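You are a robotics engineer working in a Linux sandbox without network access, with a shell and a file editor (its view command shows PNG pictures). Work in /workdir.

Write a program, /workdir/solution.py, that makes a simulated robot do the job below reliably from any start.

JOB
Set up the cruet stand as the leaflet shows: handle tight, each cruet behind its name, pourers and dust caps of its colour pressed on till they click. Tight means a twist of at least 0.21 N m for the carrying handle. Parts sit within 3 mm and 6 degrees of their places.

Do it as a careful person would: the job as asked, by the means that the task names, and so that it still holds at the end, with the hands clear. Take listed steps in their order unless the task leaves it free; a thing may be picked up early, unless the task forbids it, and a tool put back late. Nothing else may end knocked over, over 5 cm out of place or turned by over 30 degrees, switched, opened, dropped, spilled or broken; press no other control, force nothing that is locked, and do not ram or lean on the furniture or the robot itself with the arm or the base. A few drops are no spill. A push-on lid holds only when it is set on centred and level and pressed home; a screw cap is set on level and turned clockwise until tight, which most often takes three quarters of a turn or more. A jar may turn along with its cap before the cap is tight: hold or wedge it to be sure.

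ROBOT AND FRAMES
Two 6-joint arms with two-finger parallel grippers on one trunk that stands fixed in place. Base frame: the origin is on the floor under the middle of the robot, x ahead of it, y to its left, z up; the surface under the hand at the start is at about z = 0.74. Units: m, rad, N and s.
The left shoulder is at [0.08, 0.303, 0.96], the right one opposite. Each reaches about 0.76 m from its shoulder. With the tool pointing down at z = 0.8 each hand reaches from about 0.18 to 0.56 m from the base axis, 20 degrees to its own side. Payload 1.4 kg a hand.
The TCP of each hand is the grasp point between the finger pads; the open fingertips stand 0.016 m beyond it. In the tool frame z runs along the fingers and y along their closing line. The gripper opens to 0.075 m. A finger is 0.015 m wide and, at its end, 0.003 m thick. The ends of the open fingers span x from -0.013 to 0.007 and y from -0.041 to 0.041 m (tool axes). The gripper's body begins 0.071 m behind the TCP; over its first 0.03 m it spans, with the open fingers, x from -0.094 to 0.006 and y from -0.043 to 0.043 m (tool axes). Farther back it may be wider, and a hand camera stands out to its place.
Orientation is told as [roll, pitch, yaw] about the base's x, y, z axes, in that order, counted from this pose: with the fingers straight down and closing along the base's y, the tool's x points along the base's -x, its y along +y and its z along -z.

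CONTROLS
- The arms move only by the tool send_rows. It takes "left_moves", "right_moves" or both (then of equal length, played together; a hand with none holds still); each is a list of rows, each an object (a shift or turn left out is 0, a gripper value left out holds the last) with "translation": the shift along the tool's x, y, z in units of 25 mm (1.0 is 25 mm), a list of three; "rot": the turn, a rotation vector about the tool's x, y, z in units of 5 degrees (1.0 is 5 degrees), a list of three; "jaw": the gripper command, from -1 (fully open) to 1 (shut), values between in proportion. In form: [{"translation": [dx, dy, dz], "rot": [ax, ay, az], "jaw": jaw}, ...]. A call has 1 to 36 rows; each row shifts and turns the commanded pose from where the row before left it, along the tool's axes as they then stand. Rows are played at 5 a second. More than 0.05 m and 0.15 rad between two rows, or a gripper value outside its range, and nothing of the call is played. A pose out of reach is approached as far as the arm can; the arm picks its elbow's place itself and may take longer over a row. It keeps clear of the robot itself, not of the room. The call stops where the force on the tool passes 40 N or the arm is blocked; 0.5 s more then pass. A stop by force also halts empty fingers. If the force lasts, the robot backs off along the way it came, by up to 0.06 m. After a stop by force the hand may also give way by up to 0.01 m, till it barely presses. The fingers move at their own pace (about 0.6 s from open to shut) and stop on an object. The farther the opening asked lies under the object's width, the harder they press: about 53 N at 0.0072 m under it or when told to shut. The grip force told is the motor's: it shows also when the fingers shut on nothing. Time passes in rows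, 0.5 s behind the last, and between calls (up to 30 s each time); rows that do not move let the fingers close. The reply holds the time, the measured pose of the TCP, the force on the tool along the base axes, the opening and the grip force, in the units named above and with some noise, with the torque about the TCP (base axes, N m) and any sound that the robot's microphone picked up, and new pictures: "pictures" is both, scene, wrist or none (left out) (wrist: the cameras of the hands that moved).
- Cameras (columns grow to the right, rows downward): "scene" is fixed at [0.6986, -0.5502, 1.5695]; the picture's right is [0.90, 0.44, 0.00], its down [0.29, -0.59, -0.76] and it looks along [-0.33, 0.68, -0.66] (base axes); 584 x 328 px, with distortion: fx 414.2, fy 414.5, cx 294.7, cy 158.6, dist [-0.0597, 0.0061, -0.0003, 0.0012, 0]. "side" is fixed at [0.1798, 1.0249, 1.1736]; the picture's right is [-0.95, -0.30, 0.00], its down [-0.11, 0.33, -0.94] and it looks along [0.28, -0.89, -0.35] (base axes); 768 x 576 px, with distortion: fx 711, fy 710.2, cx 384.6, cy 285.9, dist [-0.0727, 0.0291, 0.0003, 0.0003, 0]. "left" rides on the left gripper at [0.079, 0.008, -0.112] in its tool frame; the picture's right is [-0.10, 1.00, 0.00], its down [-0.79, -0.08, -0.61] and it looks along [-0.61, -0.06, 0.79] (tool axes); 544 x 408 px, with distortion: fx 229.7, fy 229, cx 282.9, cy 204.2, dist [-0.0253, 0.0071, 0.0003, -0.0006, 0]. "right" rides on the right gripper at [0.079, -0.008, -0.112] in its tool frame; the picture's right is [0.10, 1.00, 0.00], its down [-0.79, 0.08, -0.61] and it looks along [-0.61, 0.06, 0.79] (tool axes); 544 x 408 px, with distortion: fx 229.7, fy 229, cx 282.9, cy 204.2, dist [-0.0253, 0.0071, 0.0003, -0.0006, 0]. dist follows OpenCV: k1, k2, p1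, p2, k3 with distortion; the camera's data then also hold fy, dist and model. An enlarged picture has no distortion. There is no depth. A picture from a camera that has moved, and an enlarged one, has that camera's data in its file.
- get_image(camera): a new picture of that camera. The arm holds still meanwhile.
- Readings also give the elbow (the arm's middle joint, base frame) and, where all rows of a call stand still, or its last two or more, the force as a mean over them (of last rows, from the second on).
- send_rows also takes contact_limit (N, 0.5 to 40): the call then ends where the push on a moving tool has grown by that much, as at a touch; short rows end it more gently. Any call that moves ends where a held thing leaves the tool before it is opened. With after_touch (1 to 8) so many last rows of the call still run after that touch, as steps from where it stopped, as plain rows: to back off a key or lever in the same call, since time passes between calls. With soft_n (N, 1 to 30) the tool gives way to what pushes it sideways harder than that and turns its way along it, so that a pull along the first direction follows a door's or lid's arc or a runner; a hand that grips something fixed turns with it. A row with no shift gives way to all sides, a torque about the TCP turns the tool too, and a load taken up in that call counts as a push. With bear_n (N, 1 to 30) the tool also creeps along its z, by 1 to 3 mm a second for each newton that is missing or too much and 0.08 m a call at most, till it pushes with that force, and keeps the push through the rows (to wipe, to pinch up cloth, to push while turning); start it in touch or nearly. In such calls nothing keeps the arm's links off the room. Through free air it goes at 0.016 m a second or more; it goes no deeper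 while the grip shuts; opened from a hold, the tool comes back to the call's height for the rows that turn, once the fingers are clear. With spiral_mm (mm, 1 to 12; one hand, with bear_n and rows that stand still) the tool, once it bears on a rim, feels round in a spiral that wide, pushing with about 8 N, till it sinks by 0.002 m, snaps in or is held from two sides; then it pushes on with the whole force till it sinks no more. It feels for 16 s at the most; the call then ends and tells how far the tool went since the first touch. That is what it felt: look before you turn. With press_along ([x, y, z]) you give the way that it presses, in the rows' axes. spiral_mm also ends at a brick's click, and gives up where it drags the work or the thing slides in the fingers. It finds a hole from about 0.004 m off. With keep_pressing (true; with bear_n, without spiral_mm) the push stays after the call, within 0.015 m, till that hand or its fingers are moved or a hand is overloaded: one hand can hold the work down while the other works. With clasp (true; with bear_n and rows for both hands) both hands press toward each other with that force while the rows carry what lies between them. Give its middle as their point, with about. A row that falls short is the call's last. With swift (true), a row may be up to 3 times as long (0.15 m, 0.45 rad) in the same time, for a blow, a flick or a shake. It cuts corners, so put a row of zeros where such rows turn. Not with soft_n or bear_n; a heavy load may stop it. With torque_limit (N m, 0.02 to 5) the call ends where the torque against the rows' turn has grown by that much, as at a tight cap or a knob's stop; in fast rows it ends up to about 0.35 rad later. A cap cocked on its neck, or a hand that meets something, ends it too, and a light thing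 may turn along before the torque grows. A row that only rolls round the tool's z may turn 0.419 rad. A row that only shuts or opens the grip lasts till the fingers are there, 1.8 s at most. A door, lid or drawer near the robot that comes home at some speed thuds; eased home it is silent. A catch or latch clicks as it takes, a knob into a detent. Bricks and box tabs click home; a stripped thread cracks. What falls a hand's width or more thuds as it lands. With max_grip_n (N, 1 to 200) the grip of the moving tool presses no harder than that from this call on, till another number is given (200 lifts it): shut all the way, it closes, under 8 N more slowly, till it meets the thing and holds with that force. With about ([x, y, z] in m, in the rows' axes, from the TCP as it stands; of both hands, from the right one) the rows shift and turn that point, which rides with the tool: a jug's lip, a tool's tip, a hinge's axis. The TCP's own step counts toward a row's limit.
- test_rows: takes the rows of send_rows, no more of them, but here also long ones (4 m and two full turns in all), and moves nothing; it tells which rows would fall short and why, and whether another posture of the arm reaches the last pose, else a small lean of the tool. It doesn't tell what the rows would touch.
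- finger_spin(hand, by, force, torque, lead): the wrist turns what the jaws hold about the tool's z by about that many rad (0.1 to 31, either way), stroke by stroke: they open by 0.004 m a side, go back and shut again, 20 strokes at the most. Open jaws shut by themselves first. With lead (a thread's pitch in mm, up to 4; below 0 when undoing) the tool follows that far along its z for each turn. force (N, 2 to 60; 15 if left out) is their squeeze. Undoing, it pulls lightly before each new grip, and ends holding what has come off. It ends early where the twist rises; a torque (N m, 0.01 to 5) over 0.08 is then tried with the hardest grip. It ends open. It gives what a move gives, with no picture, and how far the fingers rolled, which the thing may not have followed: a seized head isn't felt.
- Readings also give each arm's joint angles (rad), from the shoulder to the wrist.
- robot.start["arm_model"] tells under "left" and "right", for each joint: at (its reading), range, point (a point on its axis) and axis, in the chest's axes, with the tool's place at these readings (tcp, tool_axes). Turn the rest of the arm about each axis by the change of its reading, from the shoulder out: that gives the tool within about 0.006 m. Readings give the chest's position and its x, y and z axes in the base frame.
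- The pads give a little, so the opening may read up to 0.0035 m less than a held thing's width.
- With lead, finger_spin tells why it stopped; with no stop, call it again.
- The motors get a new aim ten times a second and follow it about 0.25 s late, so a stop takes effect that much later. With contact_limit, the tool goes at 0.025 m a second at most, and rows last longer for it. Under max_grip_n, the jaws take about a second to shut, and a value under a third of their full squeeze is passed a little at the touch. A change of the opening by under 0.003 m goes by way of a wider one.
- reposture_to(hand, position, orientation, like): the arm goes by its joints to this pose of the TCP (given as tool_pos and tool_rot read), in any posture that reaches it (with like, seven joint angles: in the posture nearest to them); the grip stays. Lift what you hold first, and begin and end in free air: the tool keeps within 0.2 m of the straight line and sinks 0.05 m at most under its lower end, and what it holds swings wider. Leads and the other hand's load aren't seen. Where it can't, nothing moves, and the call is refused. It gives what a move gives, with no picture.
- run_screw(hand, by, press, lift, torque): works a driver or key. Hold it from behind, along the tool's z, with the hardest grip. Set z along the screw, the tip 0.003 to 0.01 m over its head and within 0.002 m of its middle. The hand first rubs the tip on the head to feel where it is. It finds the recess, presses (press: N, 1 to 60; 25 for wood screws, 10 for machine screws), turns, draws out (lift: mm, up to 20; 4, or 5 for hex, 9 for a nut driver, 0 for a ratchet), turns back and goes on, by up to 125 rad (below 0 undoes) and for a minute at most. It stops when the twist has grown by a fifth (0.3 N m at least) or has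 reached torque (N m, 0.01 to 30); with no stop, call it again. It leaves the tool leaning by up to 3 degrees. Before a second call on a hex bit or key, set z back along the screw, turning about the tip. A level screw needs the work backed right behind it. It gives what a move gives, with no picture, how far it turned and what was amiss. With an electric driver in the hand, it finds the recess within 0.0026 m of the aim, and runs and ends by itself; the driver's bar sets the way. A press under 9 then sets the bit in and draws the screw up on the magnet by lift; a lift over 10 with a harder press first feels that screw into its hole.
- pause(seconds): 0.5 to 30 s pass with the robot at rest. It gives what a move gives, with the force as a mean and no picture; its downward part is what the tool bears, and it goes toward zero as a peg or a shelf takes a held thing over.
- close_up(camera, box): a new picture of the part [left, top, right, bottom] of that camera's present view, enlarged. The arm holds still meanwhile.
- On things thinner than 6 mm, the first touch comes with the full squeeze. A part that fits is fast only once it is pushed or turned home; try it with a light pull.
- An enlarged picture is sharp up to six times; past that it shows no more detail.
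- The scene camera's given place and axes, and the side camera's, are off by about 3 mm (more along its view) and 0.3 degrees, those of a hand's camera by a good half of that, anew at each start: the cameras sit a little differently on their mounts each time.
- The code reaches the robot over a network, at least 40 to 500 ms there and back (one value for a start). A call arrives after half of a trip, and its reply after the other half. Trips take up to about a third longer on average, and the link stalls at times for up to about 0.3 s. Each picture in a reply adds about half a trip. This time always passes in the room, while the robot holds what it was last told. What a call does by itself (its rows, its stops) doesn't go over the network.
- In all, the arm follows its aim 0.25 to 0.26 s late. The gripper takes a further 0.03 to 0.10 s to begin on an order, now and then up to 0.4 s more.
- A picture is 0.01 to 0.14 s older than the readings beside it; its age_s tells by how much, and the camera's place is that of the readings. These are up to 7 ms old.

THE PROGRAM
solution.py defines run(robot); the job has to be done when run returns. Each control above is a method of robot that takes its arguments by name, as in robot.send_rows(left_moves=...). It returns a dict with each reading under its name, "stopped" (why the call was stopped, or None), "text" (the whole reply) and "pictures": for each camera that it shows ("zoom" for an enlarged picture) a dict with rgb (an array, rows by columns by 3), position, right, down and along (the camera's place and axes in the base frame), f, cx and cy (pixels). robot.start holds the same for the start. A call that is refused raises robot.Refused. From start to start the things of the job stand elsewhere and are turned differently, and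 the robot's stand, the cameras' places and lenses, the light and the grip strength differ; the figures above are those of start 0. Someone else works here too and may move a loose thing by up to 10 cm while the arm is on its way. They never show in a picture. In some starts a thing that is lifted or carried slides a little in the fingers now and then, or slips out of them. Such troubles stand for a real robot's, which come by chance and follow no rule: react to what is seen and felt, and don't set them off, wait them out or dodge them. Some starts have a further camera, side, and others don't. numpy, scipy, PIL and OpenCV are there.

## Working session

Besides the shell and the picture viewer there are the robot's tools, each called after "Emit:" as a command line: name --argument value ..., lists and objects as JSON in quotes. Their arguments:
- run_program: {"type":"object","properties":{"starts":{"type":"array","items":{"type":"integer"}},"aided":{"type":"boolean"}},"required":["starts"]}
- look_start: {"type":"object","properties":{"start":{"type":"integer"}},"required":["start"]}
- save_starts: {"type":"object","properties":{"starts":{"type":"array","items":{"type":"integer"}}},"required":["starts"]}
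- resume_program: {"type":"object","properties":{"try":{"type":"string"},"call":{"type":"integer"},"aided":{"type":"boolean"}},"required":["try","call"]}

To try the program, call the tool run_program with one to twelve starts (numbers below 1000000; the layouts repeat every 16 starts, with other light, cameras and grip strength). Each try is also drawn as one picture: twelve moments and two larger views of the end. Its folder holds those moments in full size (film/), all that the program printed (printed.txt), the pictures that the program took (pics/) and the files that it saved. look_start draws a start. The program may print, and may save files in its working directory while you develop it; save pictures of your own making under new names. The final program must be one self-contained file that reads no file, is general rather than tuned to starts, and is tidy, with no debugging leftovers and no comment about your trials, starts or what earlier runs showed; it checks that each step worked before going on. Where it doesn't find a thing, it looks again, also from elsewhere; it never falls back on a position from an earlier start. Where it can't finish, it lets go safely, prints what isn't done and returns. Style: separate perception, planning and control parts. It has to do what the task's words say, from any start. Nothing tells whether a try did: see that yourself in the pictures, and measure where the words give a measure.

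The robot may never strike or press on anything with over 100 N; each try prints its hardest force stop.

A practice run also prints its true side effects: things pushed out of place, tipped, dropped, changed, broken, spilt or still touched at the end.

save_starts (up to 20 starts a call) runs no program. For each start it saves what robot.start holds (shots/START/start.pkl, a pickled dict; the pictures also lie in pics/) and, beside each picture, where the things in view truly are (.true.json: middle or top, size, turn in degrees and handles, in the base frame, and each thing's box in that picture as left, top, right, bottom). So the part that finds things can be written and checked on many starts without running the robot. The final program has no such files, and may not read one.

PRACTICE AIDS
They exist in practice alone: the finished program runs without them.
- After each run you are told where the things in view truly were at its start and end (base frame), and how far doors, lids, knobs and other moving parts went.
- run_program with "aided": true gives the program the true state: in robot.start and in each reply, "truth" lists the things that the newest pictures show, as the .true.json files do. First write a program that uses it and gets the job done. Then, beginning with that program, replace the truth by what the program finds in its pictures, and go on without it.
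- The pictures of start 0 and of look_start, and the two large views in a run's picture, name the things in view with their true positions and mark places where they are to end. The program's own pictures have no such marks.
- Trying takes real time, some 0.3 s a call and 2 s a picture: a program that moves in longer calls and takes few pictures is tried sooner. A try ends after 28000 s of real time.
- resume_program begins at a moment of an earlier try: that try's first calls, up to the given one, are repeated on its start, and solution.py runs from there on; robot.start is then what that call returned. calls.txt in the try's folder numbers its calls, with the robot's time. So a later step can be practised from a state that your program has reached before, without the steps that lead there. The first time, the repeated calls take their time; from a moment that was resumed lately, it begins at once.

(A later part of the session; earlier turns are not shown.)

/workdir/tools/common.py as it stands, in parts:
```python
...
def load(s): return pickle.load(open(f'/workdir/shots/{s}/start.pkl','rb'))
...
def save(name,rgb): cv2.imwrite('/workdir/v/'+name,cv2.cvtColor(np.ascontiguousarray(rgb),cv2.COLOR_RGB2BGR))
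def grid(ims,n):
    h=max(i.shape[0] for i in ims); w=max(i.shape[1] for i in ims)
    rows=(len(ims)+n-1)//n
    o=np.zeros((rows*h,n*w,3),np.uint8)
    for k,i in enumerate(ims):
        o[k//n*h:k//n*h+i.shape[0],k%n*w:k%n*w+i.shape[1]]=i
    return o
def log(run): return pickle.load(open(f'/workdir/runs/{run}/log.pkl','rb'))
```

```bash
cd /workdir && cat src/h_hand0.py src/dev.py src/exp2.py tools/common.py tools/fit0.py tools/dims.py
```

```text
class Hand:
    def __init__(self, robot, belief, name):
        self.robot, self.name, self.belief = robot, name, belief
        start = robot.start
        side = 1 if name == 'left' else -1
        self.root_as_read = pose_of((0.06, 0.3 * side, 0.96))
        self.root = Frame(belief, None, self.root_as_read, spread(10, (0.4, 0.4, 0.01)))
        self.as_read = self.pose_in(start)
        self.joints = Joints(belief, self.root, arm_angles(inverse(self.root_as_read) @ self.as_read))
        self.tool = Frame(belief, self.joints, np.eye(4), spread((1, 1, 2.5), 0.05))
        self.lens = View(start['pictures'][name])
        self.mount_as_read = inverse(self.as_read) @ self.lens.pose
        self.camera = Frame(belief, self.tool, self.mount_as_read, spread(2, 0.2))
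        self.reply = start

    def pose_in(self, reply):
        rotation = Rotation.from_euler('xyz', reply[self.name + '_tool_rot']).as_matrix() @ TOOL_DOWN
        return pose_of(reply[self.name + '_tool_pos'], rotation)

    def read(self, as_read):
        self.as_read = as_read
        self.joints.read(arm_angles(inverse(self.root_as_read) @ as_read))

    def angles_for(self, pose):
        return arm_angles(inverse(self.root.pose) @ pose @ inverse(self.tool.local)) - self.joints.offset

    def as_read_for(self, pose):
        return self.root_as_read @ arm_chain(self.angles_for(pose))[0]

    def send(self, rows, **options):
        self.reply = self.robot.send_rows(**{self.name + '_moves': rows}, **options)
        self.read(self.pose_in(self.reply))
        return self.reply

    def move(self, target, speed=0.025, **options):
        start = self.tool.pose
        step = step_between(start, target)
        count = int(max(1, np.ceil(norm(step[:3]) / speed), np.ceil(norm(step[3:]) / 0.12)))
        path = [self.as_read] + [self.as_read_for(nudged(start, step * (k + 1) / count)) for k in range(count)]
        rows = []
        for here, there in zip(path, path[1:]):
            relative = inverse(here) @ there
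            rows.append({'translation': list(relative[:3, 3] / 0.025), 'rot': list(vector_of(relative[:3, :3]) / (5 * DEG))})
        for k in range(0, len(rows), 36):
            self.send(rows[k:k + 36], **options)
        return self.reply

    def settle(self, target, tolerance=0.6 * MM, tries=8):
        for k in range(tries):
            self.move(target)
            if norm(self.tool.position - target[:3, 3]) < tolerance:
                break
        return k + 1

    def jaw(self, width, **options):
        return self.send([{'jaw': float(np.clip(1 - 2 * width / 0.075, -1, 1))}], **options)

    def picture(self, points, margin=6):
        self.lens.pose = self.camera.pose
        pixels = self.lens.project(points)
        low = np.clip(pixels.min(axis=0) - margin, 0, self.lens.size - 60)
        high = np.clip(pixels.max(axis=0) + margin, low + 60, self.lens.size)
        reply = self.robot.close_up(camera=self.name, box=[int(v) for v in (*low, *high)])
        view = View(reply['pictures']['zoom'], self.lens.cast)
        self.read(view.pose @ inverse(self.mount_as_read))
        view.pose = self.camera.pose
        return view


# ---------------------------------------------------------------- development harness
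import pickle, time, os, sys, traceback
np.set_printoptions(precision=2,suppress=True,linewidth=220)
class Rec:
    def __init__(s,robot): s.r=robot; s.log=[('start',{},robot.start)]; s.last=robot.start; s.Refused=robot.Refused; s.start=robot.start; s.truth={}; s.note(robot.start)
    def note(s,r):
        for t in r.get('truth') or []: s.truth[t['name']]=t
    def __getattr__(s,n):
        def f(**k):
            r=getattr(s.r,n)(**k); s.log.append((n,k,r)); s.note(r)
            if 'left_tool_pos' in r: s.last=r
            return r
        return f
    def dump(s): pickle.dump(s.log,open('log.pkl','wb'))
DBG=None
def dbg(*a):
    if DBG: print(f'[{len(RB.log)-1}]',*a,file=DBG,flush=True)
def harness(main):
    def run(robot):
        global DBG,RB
        RB=Rec(robot); DBG=open('dbg.txt','w'); os.makedirs('fit',exist_ok=True)
        try: main(RB)
        finally: RB.dump()
    return run
def overlay(view,sets):
    im=view.rgb.astype(np.uint8).copy()
    for e in sets:
        for p,m,s in zip(e.outline.pixels,e.misfit,e.score):
            cv2.circle(im,(int(p[0]*16),int(p[1]*16)),14,(0,255,255) if abs(m)<1.5 and s>.1 else (255,0,255),-1,cv2.LINE_AA,4)
    return im
def save_fit(view,tag=''):
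    if DBG: cv2.imwrite(f'fit/{len(RB.log)-1:04d}{tag}.jpg',overlay(view,getattr(view,'edge_sets',[]))[:,:,::-1])
def boxpts(c,s): return np.array(c)+np.array([[i,j,k] for i in(-.5,.5) for j in(-.5,.5) for k in(-.5,.5)])*s
def fixed_zoom(rb,cam,pts):
    v=View(rb.start['pictures'][cam]); u=v.project(pts)-v.centre; r2=((u/v.f)**2).sum(1,keepdims=True); u=u*(1+rb.start['pictures'][cam]['dist'][0]*r2)+v.centre
    lo=np.clip(u.min(0),0,v.size-30); hi=np.clip(u.max(0),lo+30,v.size)
    return rb.close_up(camera=cam,box=[int(x) for x in(*lo,*hi)])
def main(rb):
    T=dict(rb.truth); bel=Belief(); H={n:Hand(rb,bel,n) for n in('left','right')}; meta={}
    t=T['marble base']; B=pose_of([*t['centre'][:2],.74],rot_z(t['yaw']*DEG))@pose_of([0,.0091,0])
    base=Frame(bel,None,B,spread((.4,.4,.01),(.01,.01,.4)),base_shape()); c=B[:3,3]
    def tag(what,h): meta[len(rb.log)-1]=(what,h.name,h.camera.pose,h.tool.pose,h.reply[h.name+'_gripper_width'],base.pose); pickle.dump(meta,open('meta.pkl','wb'))
    def lookbase(h):
        pre=h.tool.pose; v=h.picture(carry(base.pose,boxpts([0,-.009,.04],[.19,.1,.08])),12); q=fit_view(bel,v,h.camera,[base]); save_fit(v)
        d=step_between(pre,h.tool.pose); dbg(h.name,'base',list(q.values()),d[:3]/MM,d[3:]/DEG,h.joints.offset/DEG); tag('base',h)
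    def campose(h,target,az,tilt,dist,up=0.35):
        R=tool_rotation(az,tilt); Rc=R@h.mount_as_read[:3,:3]; d=Rc@[0,-up,1]; C=np.array(target)-d/norm(d)*dist
        return pose_of(C-R@h.mount_as_read[:3,3],R)
    def safe(h,P):
        if joint_margin(h.angles_for(P))<0.02: dbg('skip',h.angles_for(P)); return False
        h.move(P); return True
    L,R=H['left'],H['right']
    L.move(pose_of([.25,.45,.98],tool_rotation(0,0)))
    for h in (R,L):
        a0=np.arctan2(c[1]-h.root.position[1],c[0]-.06)
        h.move(pose_of([.3,h.root.position[1]/3,.98],tool_rotation(0,0)))
        for da,tl,ds in ((0,.1,.3),(.8,.3,.27),(-.8,.1,.3),(0,.4,.27)):
            if safe(h,campose(h,c,a0+da,tl,ds,.45)): lookbase(h)
        if h is R:
            P=h.tool.pose; side=rot_z(a0)[:,1]
            for k in [3]+[-1]*7+[1]*6:
                P=shifted(P,side*k*MM); h.move(shifted(h.tool.pose,side*k*MM*1.3)); lookbase(h)
            h.move(pose_of([.33,-.2,.95],tool_rotation(0,0)))
            for az in (0,.8,1.57,-.8,-1.57):
                if safe(h,pose_of([.33,-.2,.88],tool_rotation(az,0))):
                    fixed_zoom(rb,'side',boxpts([.33,-.2,1.0],[.25,.25,.3])); tag('gripper',h)
                    fixed_zoom(rb,'side',boxpts([.33,-.2,.91],[.12,.12,.11])); tag('gripper',h)
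            h.move(pose_of([.33,-.25,.85],tool_rotation(0,0)))
            for w in (.075,.05,.03,.015,0):
                h.jaw(w); h.send([{}]); h.picture(carry(h.tool.pose,boxpts([0,0,-.01],[.02,.09,.05]))); tag('fingers',h)
            rb.get_image(camera='right'); tag('fingersfull',h)
            h.jaw(.075)
            for name,w,z in (('green dust cap',.035,.756),('green pourer',.045,.782),('carrying handle',.05,.855)):
                p=np.r_[T[name]['centre'][:2],z]; az=np.arctan2(p[1]+.3,p[0]-.06)*.3; G=pose_of(p,tool_rotation(az,.5))
                h.move(pose_of([*h.tool.position[:2],.94],h.tool.pose[:3,:3])); h.move(pose_of([p[0]-.05,p[1],.94],G[:3,:3])); h.jaw(.075)
                h.move(shifted(G,[-.03,0,.05])); h.picture(boxpts(T[name]['centre'],np.array(T[name]['size'])+.01)); tag(name,h)
                h.jaw(w); h.settle(raised(G,.03),2*MM); n=h.settle(G); dbg('settle',n,(h.tool.position-p)/MM)
                h.picture(boxpts(T[name]['centre'],np.array(T[name]['size'])+.01)); tag(name,h)
                r=h.jaw(0); dbg(name,r['right_gripper_width'],r['right_finger_force'],r['right_force'])
                h.move(raised(G,.06)); h.picture(boxpts(np.array(T[name]['centre'])+[0,0,.06],np.array(T[name]['size'])+.01)); tag(name+' held',h)
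                fixed_zoom(rb,'side',boxpts(np.array(T[name]['centre'])+[0,0,.06],np.array(T[name]['size'])+.03)); tag(name+' held side',h); dbg(rb.truth[name])
                h.move(pose_of([.45,-.25,.96],G[:3,:3]))
                if safe(h,pose_of([.42,-.27,.97],tool_rotation(-.2,1.4))) and safe(h,pose_of([.42,-.27,.97],tool_rotation(.6,1.4))):
                    dz=z-T[name]['foot_top_z'][0]; rel=inverse(G)@np.r_[p-[0,0,dz*.8],1]
                    fixed_zoom(rb,'scene',boxpts(carry(h.tool.pose,rel[:3]),[.08]*3)); tag(name+' under',h)
                    fixed_zoom(rb,'side',boxpts(carry(h.tool.pose,rel[:3]),[.08]*3)); tag(name+' under',h)
                h.move(pose_of([.45,-.25,.96],G[:3,:3]))
                h.move(raised(G,.06)); h.settle(raised(G,.035)); h.settle(raised(G,.015)); h.settle(raised(G,.001),tries=3); h.jaw(w); h.move(raised(G,.08))
            h.move(pose_of([.3,-.3,.96],tool_rotation(0,0))); h.move(pose_of([.25,-.45,.97],tool_rotation(0,0)))
        else:
            for name in ('walnut guard','oil cruet','vinegar cruet'):
                p=np.array(T[name]['centre']); a0=np.arctan2(p[1]-.3,p[0]-.06); g='guard' in name
                for da,tl,ds in ((0,0,.27),(.6,.3,.26),(-.6,.3,.26)) if g else ((0,.15,.26),(.3,.5,.25),(-.3,.8,.24)):
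                    if safe(h,campose(h,p,a0+da,tl,ds,.35)): h.picture(carry(pose_of(p,rot_z(T[name]['yaw']*DEG)),boxpts([0,0,0],T[name]['size']))); tag(name,h)
run=harness(main)
import pickle, json, glob, numpy as np, cv2
def load(s): return pickle.load(open(f'/workdir/shots/{s}/start.pkl','rb'))
def truth(s):
    out={}
    for f in glob.glob(f'/workdir/shots/{s}/pics/*.true.json'):
        for t in json.load(open(f))['things']:
            out[t['name']]=t
    return out
def save(name,rgb): cv2.imwrite('/workdir/v/'+name,cv2.cvtColor(np.ascontiguousarray(rgb),cv2.COLOR_RGB2BGR))
def grid(ims,n):
    h=max(i.shape[0] for i in ims); w=max(i.shape[1] for i in ims)
    rows=(len(ims)+n-1)//n
    o=np.zeros((rows*h,n*w,3),np.uint8)
    for k,i in enumerate(ims):
        o[k//n*h:k//n*h+i.shape[0],k%n*w:k%n*w+i.shape[1]]=i
    return o
def log(run): return pickle.load(open(f'/workdir/runs/{run}/log.pkl','rb'))
from common import *
import sys
for f in ('a_geometry','c_shapes','e_view'): exec(open(f'/workdir/src/{f}.py').read())
np.set_printoptions(precision=2,suppress=True,linewidth=200)
def draw(view,outl,found=None):
    im=view.rgb.astype(np.uint8).copy()
    for o in outl:
        for p in o.pixels: cv2.circle(im,(int(p[0]*16),int(p[1]*16)),12,(0,255,255),-1,cv2.LINE_AA,4)
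    return im
def pick(off,sc,pred,sig):
    w=sc*np.exp(-0.5*((off-pred[:,None])/sig)**2); k=w.argmax(1); i=np.arange(len(k)); return off[i,k],sc[i,k]
def fitcam(view,bodies,reach=80,occl=()):
    if reach:
      for rc in (reach,):
        o=Outline(view,*bodies[0],others=list(bodies[1:])+list(occl),spacing=8)
        if len(o)<20: return None
        s=o.best_shift(view,rc); c=o.pixels.mean(0); a,b=view.rays(c),view.rays(c+s); a/=norm(a); b/=norm(b)
        view.pose=nudged(view.pose,np.r_[0,0,0,np.cross(b,a)])
    for rc in (24,12,6,3) if reach else (4,):
        O=[Outline(view,*b,others=[x for x in bodies if x is not b]+list(occl)) for b in bodies]
        P=np.vstack([carry(b[1],o.local) for b,o in zip(bodies,O)]); N=np.vstack([o.normal for o in O]); U=np.vstack([o.pixels for o in O]); tr=np.hstack([o.trust for o in O])
        M=[o.match(view,rc) for o in O if len(o)]; off=np.vstack([m[0] for m in M]); sc=np.vstack([m[1] for m in M])
        T0=view.pose; J=[]
        for k in range(6):
            view.pose=nudged(T0,np.eye(6)[k]*1e-5); J.append(((view.project(P)-U)*N).sum(1)/1e-5)
        J=np.array(J).T; x=np.zeros(6)
        for sig in rc*np.array([.7,.5,.35,.25,.2,.2]):
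            d,s=pick(off,sc,J@x,max(sig*1.5,1.5)); r=d-J@x; w=tr*np.minimum(s/.3,1)/(1+(r/max(sig,.6))**2)**2
            x=np.linalg.solve((J.T*w)@J+np.eye(6)*1e2,(J.T*w)@d)
        view.pose=nudged(T0,x)
    r=d-J@x
    return dict(O=O,J=J,r=r,w=w,N=N,s=s,P=P,good=((abs(r)<1.5)&(s>.15)).mean(),rms=np.sqrt((w*r*r).sum()/w.sum()))
BASE0=dict(hx=87.82,hy=44.9,top=24,l0=16.15,l1=77.95,m0=-38.88,m1=-21.06,wx=47,wy=9,wr=23.07,wz=15.8,pr=7.8,pz=71,sq=5.0,sz=80.3,sr=3.8,tz=92.8,tr=2.9,py=9.1,z0=1.1,lz=24.7,ez=94.6)
def base_shape(**k):
    globals().update(k)
    s=Shape().block(hx,hy,z0,top,'marble','marble side',0.3)
    s.patch(-l1,-l0,m0,m1,lz,'green').patch(l0,l1,m0,m1,lz,'red')
    for x in(-wx,wx): s.bore(x,wy,wr,wz,top,'marble side',0.2).lathe([(0,wz,'marble',0),(wr,wz)],x,wy)
    s.lathe([(pr,24,'brass',1),(pr,pz,'brass',.5),(0,pz)],0,py).block(sq,sq,pz,sz,'brass','brass',.5,py).lathe([(sr,sz,'brass',.5),(sr,tz,'brass',.5),(tr,ez,'brass',.5),(0,ez)],0,py)
    return s
if __name__=='__main__':
    import time
    sh=base_shape(**BASE0); out={}; ims=[]
    for run in ('004_start2','004_start6','004_start9'):
        L=log(run); T={t['name']:t for t in L[0][2]['truth']}; t=T['marble base']; B=pose_of([*t['centre'][:2],.74],rot_z(t['yaw']*DEG))
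        for i,(n,k,r) in enumerate(L):
            if n=='send_rows': last=r
            if n!='close_up' or k['camera'] in('scene','side'): continue
            v=View(r['pictures']['zoom']); T0=v.pose.copy(); t0=time.time(); F=fitcam(v,[(sh,B)],reach=v.f*.12)
            d=step_between(T0,v.pose)
            if i%8<2: print(run,i,k['camera'],d[:3]*1000,d[3:]/DEG,round(F['good'],2),round(F['rms'],2),len(F['r']),round(time.time()-t0,2))
            out[run,i]=(k['camera'],T0,v.pose,F['good'],B)
            if i%36<2: ims.append(draw(v,F['O']))
    pickle.dump(out,open('/workdir/v/fit0.pkl','wb')); save('a.png',grid(ims[:6],3)); print(np.sort([o[3] for o in out.values()])[:12])
from fit0 import *
from scipy.spatial import cKDTree
def dimjac(view,mk,dims,names,pose,o):
    eye=carry(inverse(pose),view.pose[:3,3]); sp=6*view.pixel_size(pose[:3,3]); out=[]
    for n in names:
        loc=mk(**{**dims,n:dims[n]+0.002}).edges(eye,sp)[0]; d,i=cKDTree(loc).query(o.local)
        out.append(((view.project(carry(pose,loc[i]))-view.project(carry(pose,o.local)))*o.normal).sum(1)/0.002*(d<2e-5))
    return np.array(out).T
if __name__=='__main__':
    out=pickle.load(open('/workdir/v/fit1.pkl','rb')); dims=dict(BASE0); names=[n for n in dims if n not in('wx','top')]
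    Ls={r:log(r) for r in ('004_start2','004_start6','004_start9')}
    for it in range(4):
        H=np.eye(len(names))*1; g=np.zeros(len(names)); rms=[]
        for (run,i),(h,T0,T1,good,B) in out.items():
            v=View(Ls[run][i][2]['pictures']['zoom']); v.pose=T1; F=fitcam(v,[(base_shape(**dims),B)],reach=0); out[run,i]=(h,T0,v.pose,good,B)
            D=dimjac(v,base_shape,dims,names,B,F['O'][0]); J,w,r=F['J'],F['w'],F['r']
            D=D-J@np.linalg.solve((J.T*w)@J,(J.T*w)@D); H+=(D.T*w)@D; g+=(D.T*w)@r; rms.append(F['rms'])
        x=np.linalg.solve(H,g)
        for n,d in zip(names,x): dims[n]+=d
        print(np.mean(rms),{n:round(float(d),2) for n,d in dims.items()})
    pickle.dump(out,open('/workdir/v/fit1.pkl','wb'))
```

```bash
cd /workdir && ls runs/005_start5 runs/005_start5/pics | head -150; cat runs/005_start5/dbg.txt; cat runs/005_start5/calls.txt | tail -5
```

```text
runs/005_start5:
calls.txt
dbg.txt
film
film.png
fit
log.pkl
meta.pkl
pics
printed.txt
solution.py

runs/005_start5/pics:
000_left.json
000_left.png
000_right.json
000_right.png
000_scene.json
000_scene.png
000_side.json
000_side.png
005_zoom.json
005_zoom.png
007_zoom.json
007_zoom.png
010_zoom.json
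010_zoom.png
012_zoom.json
012_zoom.png
014_zoom.json
014_zoom.png
016_zoom.json
016_zoom.png
018_zoom.json
018_zoom.png
021_zoom.json
021_zoom.png
023_zoom.json
023_zoom.png
025_zoom.json
025_zoom.png
027_zoom.json
027_zoom.png
029_zoom.json
029_zoom.png
032_zoom.json
032_zoom.png
034_zoom.json
034_zoom.png
036_zoom.json
036_zoom.png
038_zoom.json
038_zoom.png
040_zoom.json
040_zoom.png
042_zoom.json
042_zoom.png
046_zoom.json
046_zoom.png
047_zoom.json
047_zoom.png
049_zoom.json
049_zoom.png
050_zoom.json
050_zoom.png
053_zoom.json
053_zoom.png
054_zoom.json
054_zoom.png
056_zoom.json
056_zoom.png
057_zoom.json
057_zoom.png
060_zoom.json
060_zoom.png
061_zoom.json
061_zoom.png
066_zoom.json
066_zoom.png
069_zoom.json
069_zoom.png
072_zoom.json
072_zoom.png
076_zoom.json
076_zoom.png
079_zoom.json
079_zoom.png
080_right.json
080_right.png
087_zoom.json
087_zoom.png
108_zoom.json
108_zoom.png
111_zoom.json
111_zoom.png
112_zoom.json
112_zoom.png
117_zoom.json
117_zoom.png
118_zoom.json
118_zoom.png
151_zoom.json
151_zoom.png
165_zoom.json
165_zoom.png
169_zoom.json
169_zoom.png
170_zoom.json
170_zoom.png
175_zoom.json
175_zoom.png
176_zoom.json
176_zoom.png
207_zoom.json
207_zoom.png
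215_zoom.json
215_zoom.png
218_zoom.json
218_zoom.png
219_zoom.json
219_zoom.png
224_zoom.json
224_zoom.png
225_zoom.json
225_zoom.png
254_zoom.json
254_zoom.png
256_zoom.json
256_zoom.png
258_zoom.json
258_zoom.png
260_zoom.json
260_zoom.png
262_zoom.json
262_zoom.png
265_zoom.json
265_zoom.png
267_zoom.json
267_zoom.png
269_zoom.json
269_zoom.png
271_zoom.json
271_zoom.png
273_zoom.json
273_zoom.png
275_zoom.json
275_zoom.png
[4] right base [0.9607185560188537] [-0.33 -9.16 -1.49] [-2.32  2.43  1.51] [ 0.02  0.36  0.09  2.91 -0.28  1.5 ]
[6] right base [0.9667476267522351] [ 0.55 -2.19 -1.06] [-0.16  0.02  0.05] [ 0.2   0.34  0.15  3.04 -0.42  1.37]
[8] right base [0.9645666879411615] [1.1  1.01 0.7 ] [0.07 0.05 0.07] [-0.06  0.24  0.31  2.95 -0.3   1.44]
[10] right base [0.976431285343281] [-0.2  -1.35 -0.99] [-0.12  0.14  0.11] [-0.01  0.04  0.4   3.38 -0.19  1.33]
[12] right base [0.9701951073859049] [-0.26 -0.33 -0.21] [ 0.02 -0.01  0.  ] [-0.02  0.01  0.4   3.42 -0.12  1.36]
[14] right base [0.96353265083697] [-0.16 -0.15 -0.01] [ 0.02 -0.02  0.01] [ 0.12  0.01  0.38  3.41 -0.15  1.31]
[16] right base [0.9660455979013551] [-0.53 -0.57 -0.58] [ 0.01 -0.01  0.01] [ 0.25  0.02  0.38  3.41 -0.13  1.32]
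[18] right base [0.9667513081938522] [-0.34 -0.41 -0.21] [-0.03  0.01  0.03] [ 0.25  0.03  0.39  3.4  -0.11  1.33]
[20] right base [0.9673157358667837] [-0.42 -0.18 -0.07] [ 0.03 -0.01  0.09] [ 0.28  0.03  0.39  3.41 -0.11  1.32]
[22] right base [0.9741156439791497] [-0.58 -0.42 -0.15] [0.02 0.03 0.11] [ 0.29  0.03  0.35  3.42 -0.08  1.32]
[24] right base [0.9750337629300329] [-0.48 -0.6  -0.39] [-0.06  0.03  0.04] [ 0.26  0.03  0.37  3.42 -0.04  1.34]
[26] right base [0.9755671475946418] [-0.51 -0.67 -0.36] [-0.06  0.03  0.04] [ 0.25  0.03  0.37  3.43 -0.04  1.34]
[28] right base [0.9754394617703418] [-0.58 -0.23 -0.3 ] [0.   0.01 0.03] [ 0.23  0.03  0.37  3.43 -0.04  1.35]
[30] right base [0.9750978680348741] [-0.62 -0.29 -0.3 ] [-0.01  0.01  0.06] [ 0.17  0.03  0.36  3.43 -0.04  1.35]
[32] right base [0.9774369141744061] [-0.37 -0.12 -0.3 ] [-0.    0.01  0.02] [ 0.02  0.03  0.36  3.43 -0.02  1.39]
[34] right base [0.9736835793351887] [-0.05 -0.45 -0.15] [-0.   -0.03 -0.05] [-0.07  0.02  0.36  3.41 -0.    1.41]
[36] right base [0.978566399398236] [-0.25 -0.39 -0.4 ] [-0.02  0.02 -0.03] [-0.08  0.03  0.38  3.41  0.01  1.43]
[38] right base [0.9730551730294186] [-0.3  -0.21 -0.35] [-0.    0.01 -0.  ] [-0.07  0.02  0.39  3.41  0.01  1.42]
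[94] settle 8 [0.75 1.03 0.85]
[96] green dust cap 0.0133 60.3 [0.4, 0.0, 3.2]
[99] {'name': 'green dust cap', 'centre': [0.467, -0.162, 0.79], 'size': [0.015, 0.014, 0.022], 'yaw': 79.0, 'tilt': 4, 'foot_top_z': [0.779, 0.802]}
[144] settle 8 [1.71 0.58 2.12]
[146] green pourer 0.0262 60.2 [1.3, 0.5, 5.6]
[149] {'name': 'green pourer', 'centre': [0.541, -0.232, 0.798], 'size': [0.028, 0.027, 0.062], 'yaw': -80.0, 'tilt': 9, 'foot_top_z': [0.765, 0.831]}
[188] settle 2 [-0.27 -0.48 -0.23]
[190] carrying handle 0.0 45.8 [-2.3, 0.9, -0.8]
[193] {'name': 'carrying handle', 'centre': [0.564, -0.297, 0.762], 'size': [0.03, 0.029, 0.12], 'yaw': -85.0, 'tilt': 97, 'foot_top_z': [0.739, 0.784]}
[222] skip [-0.84  1.18  0.24  1.62 -0.    0.  ]
[224] left base [0.9678844603709708] [ 2.08  6.69 -4.57] [1.09 0.82 0.8 ] [0.31 0.15 0.16 1.19 0.1  0.55]
[224] skip [-0.88  1.17  0.24  1.63 -0.07 -0.77]
[226] left base [0.9649982779929276] [ 1.22 -0.94  0.63] [-0.06 -0.2  -0.09] [ 0.21  0.26 -0.04  1.08  0.08  0.26]
240 219.9 s close_up
241 221.3 s send_rows
242 221.3 s close_up
243 223.2 s send_rows
244 223.3 s close_up
```

```bash
cd /workdir/tools && cat > look5.py <<'EOF'
from common import *
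L=log('005_start5'); meta=pickle.load(open('/workdir/runs/005_start5/meta.pkl','rb'))
def im(i):
    p=L[i][2]['pictures']; v=list(p.values())[0]['rgb'][...,:3].copy(); cv2.putText(v,f'{i} {meta[i][0]}',(3,14),0,.5,(255,255,0),1); return v
for i,m in meta.items():
    if m[0]!='base': print(i,m[0],m[1],list(L[i][2]['pictures'].values())[0]['rgb'].shape,round(m[4],4))
g=[i for i,m in meta.items() if m[0]=='gripper']
save('a.png',grid([cv2.resize(im(i),None,fx=.6,fy=.6,interpolation=cv2.INTER_AREA) for i in g[::2]],3))
save('b.png',grid([cv2.resize(im(i),None,fx=.6,fy=.6,interpolation=cv2.INTER_AREA) for i in g[1::2]],3))
save('c.png',grid([im(i) for i,m in meta.items() if m[0].startswith('fingers')],3))
EOF
python look5.py
```

```text
41 gripper right (576, 768, 3) 0.0751
42 gripper right (576, 768, 3) 0.0751
44 gripper right (576, 768, 3) 0.0751
45 gripper right (576, 768, 3) 0.0751
47 gripper right (576, 768, 3) 0.0751
48 gripper right (576, 768, 3) 0.0751
50 gripper right (576, 768, 3) 0.0751
51 gripper right (576, 768, 3) 0.0751
53 gripper right (576, 768, 3) 0.0751
54 gripper right (576, 768, 3) 0.0751
58 fingers right (410, 544, 3) 0.0751
61 fingers right (410, 544, 3) 0.05
64 fingers right (410, 544, 3) 0.0299
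67 fingers right (410, 544, 3) 0.015
70 fingers right (410, 544, 3) 0.0
71 fingersfull right (408, 544, 3) 0.0
77 green dust cap right (410, 544, 3) 0.0751
95 green dust cap right (410, 544, 3) 0.035
98 green dust cap held right (410, 544, 3) 0.0133
99 green dust cap held side right (576, 768, 3) 0.0133
103 green dust cap under right (327, 584, 3) 0.0133
104 green dust cap under right (576, 768, 3) 0.0133
132 green pourer right (410, 544, 3) 0.0751
145 green pourer right (410, 544, 3) 0.0449
148 green pourer held right (410, 544, 3) 0.0262
149 green pourer held side right (576, 768, 3) 0.0262
153 green pourer under right (327, 584, 3) 0.0262
154 green pourer under right (576, 768, 3) 0.0262
182 carrying handle right (410, 544, 3) 0.0751
189 carrying handle right (410, 544, 3) 0.05
192 carrying handle held right (410, 544, 3) 0.0
193 carrying handle held side right (576, 768, 3) 0.0
197 carrying handle under right (327, 584, 3) 0.0
198 carrying handle under right (576, 768, 3) 0.0
228 walnut guard left (410, 544, 3) 0.0751
230 walnut guard left (410, 544, 3) 0.0751
232 walnut guard left (410, 544, 3) 0.0751
234 oil cruet left (410, 544, 3) 0.0751
236 oil cruet left (410, 544, 3) 0.0751
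238 oil cruet left (410, 544, 3) 0.0751
240 vinegar cruet left (410, 544, 3) 0.0751
242 vinegar cruet left (410, 544, 3) 0.0751
244 vinegar cruet left (410, 544, 3) 0.0751
```

View /workdir/v/a.png

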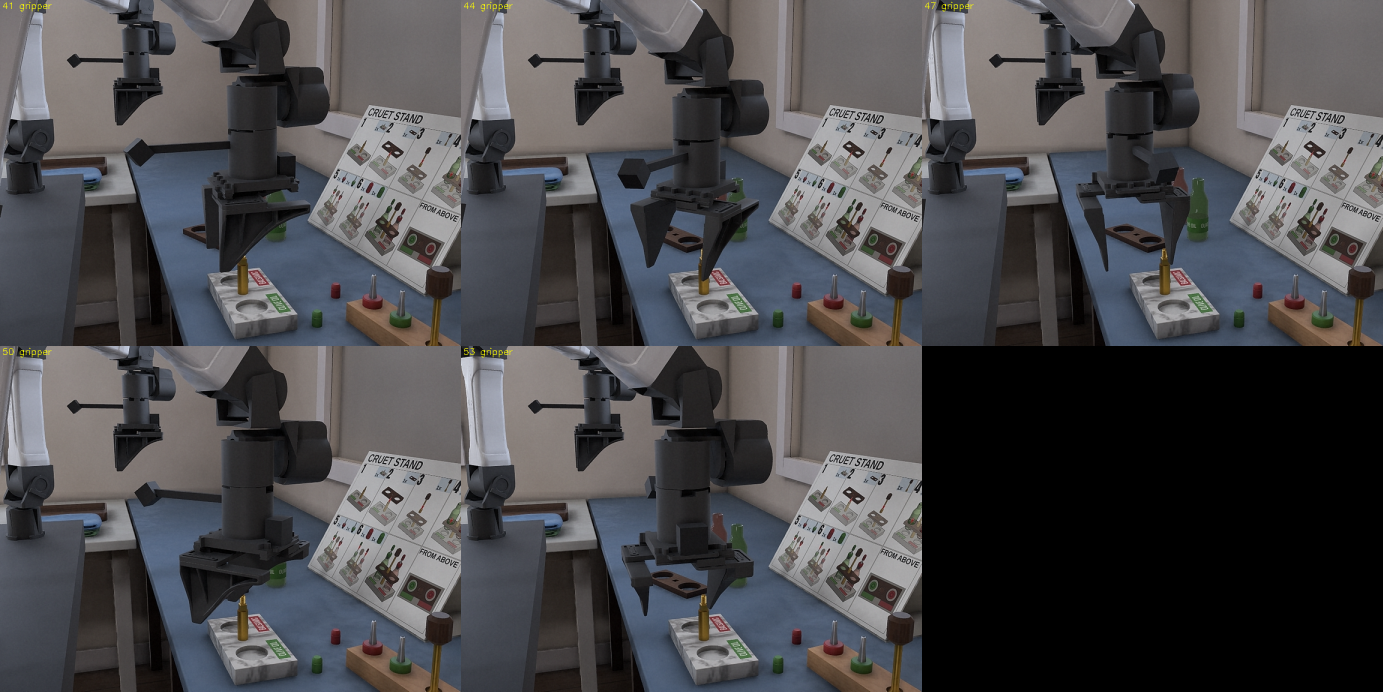

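View /workdir/v/b.png

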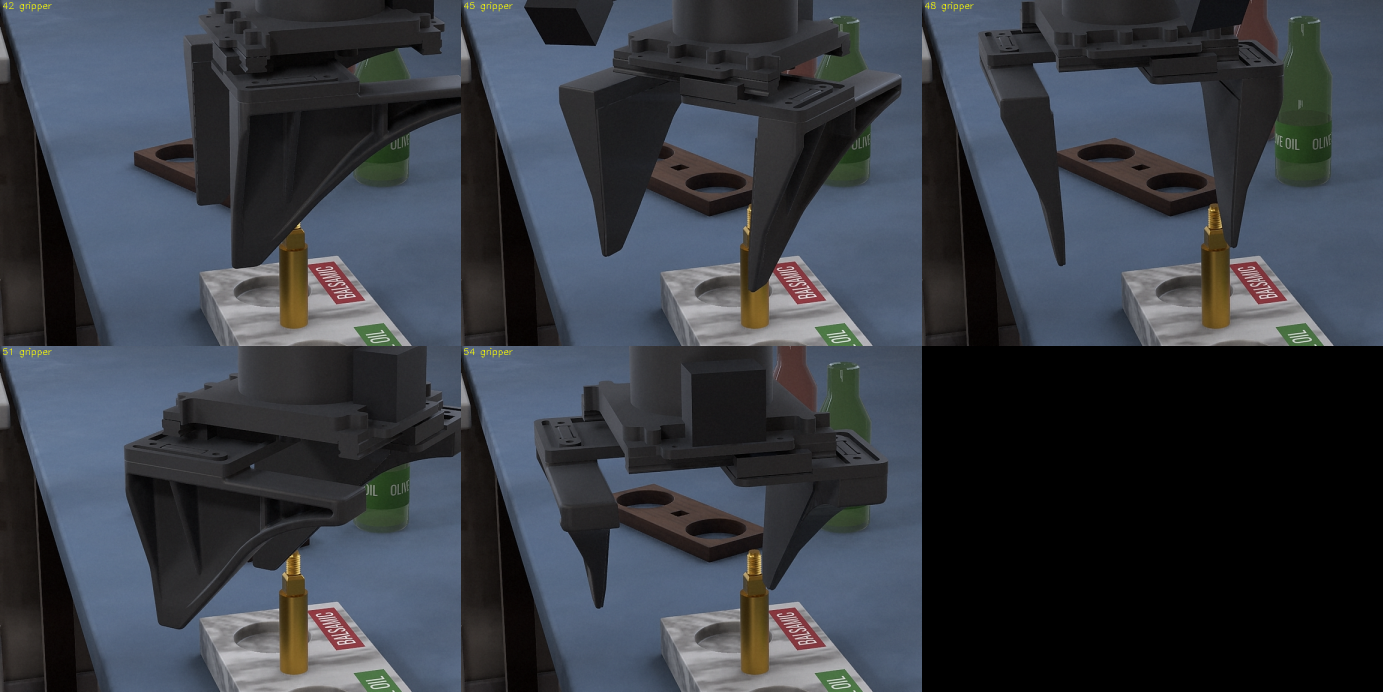

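View /workdir/v/c.png

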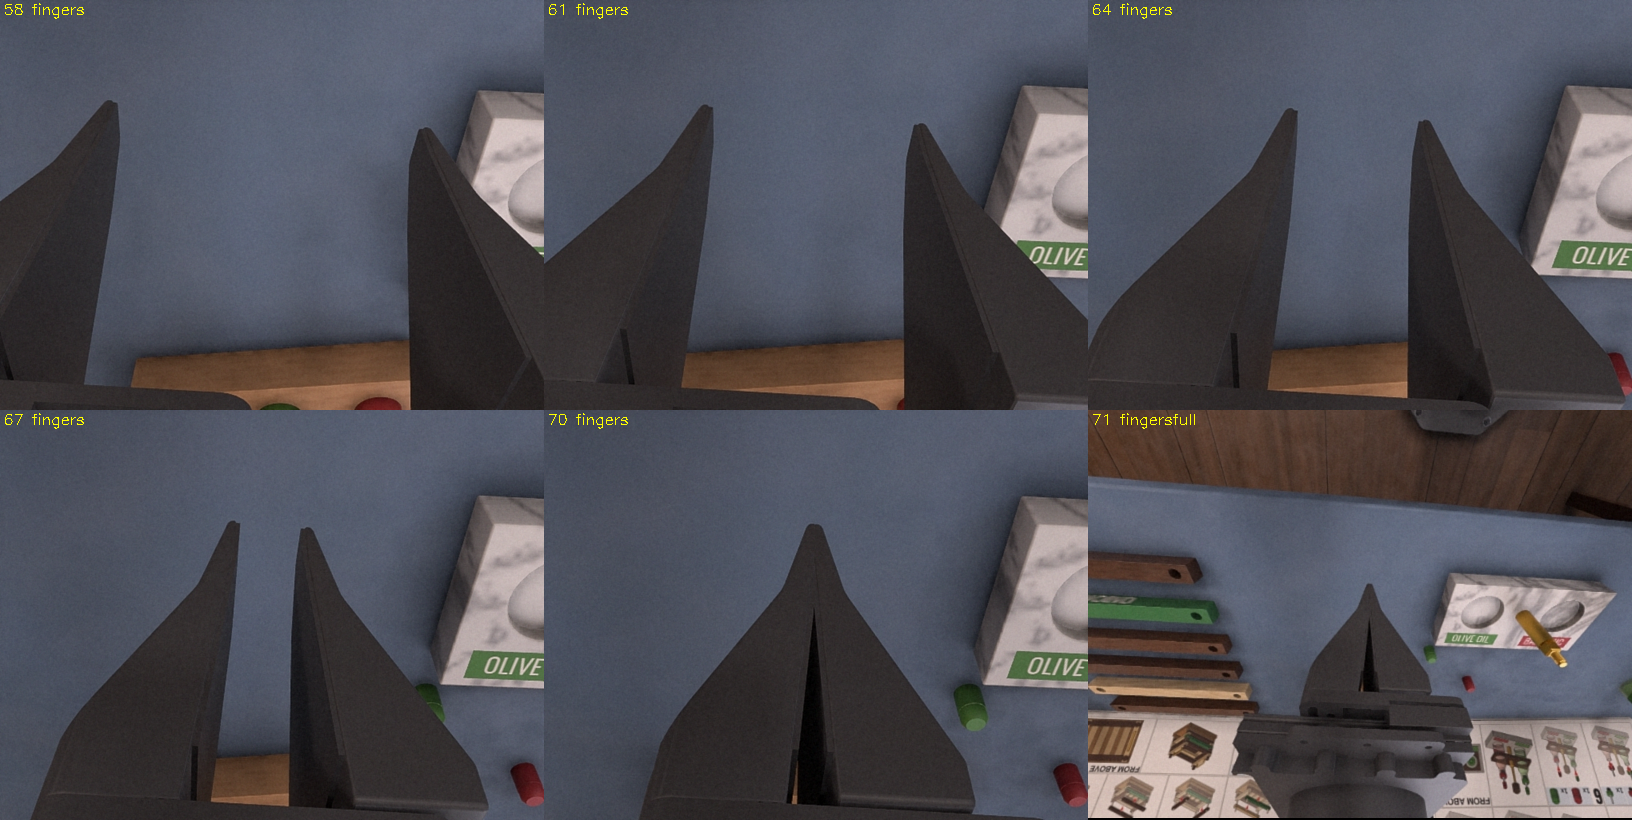

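```bash
cd /workdir/tools && cat >> look5.py <<'EOF'
def rs(a): return cv2.resize(a,(544,410),interpolation=cv2.INTER_AREA)
save('a.png',grid([rs(im(i)) for i in (77,95,98,99,103,104)],3))
save('b.png',grid([rs(im(i)) for i in (132,145,148,149,153,154)],3))
save('c.png',grid([rs(im(i)) for i in (228,230,232,234,236,238,240,242,244)],3))
EOF
python look5.py >/dev/null
```

```text
(no output)
```

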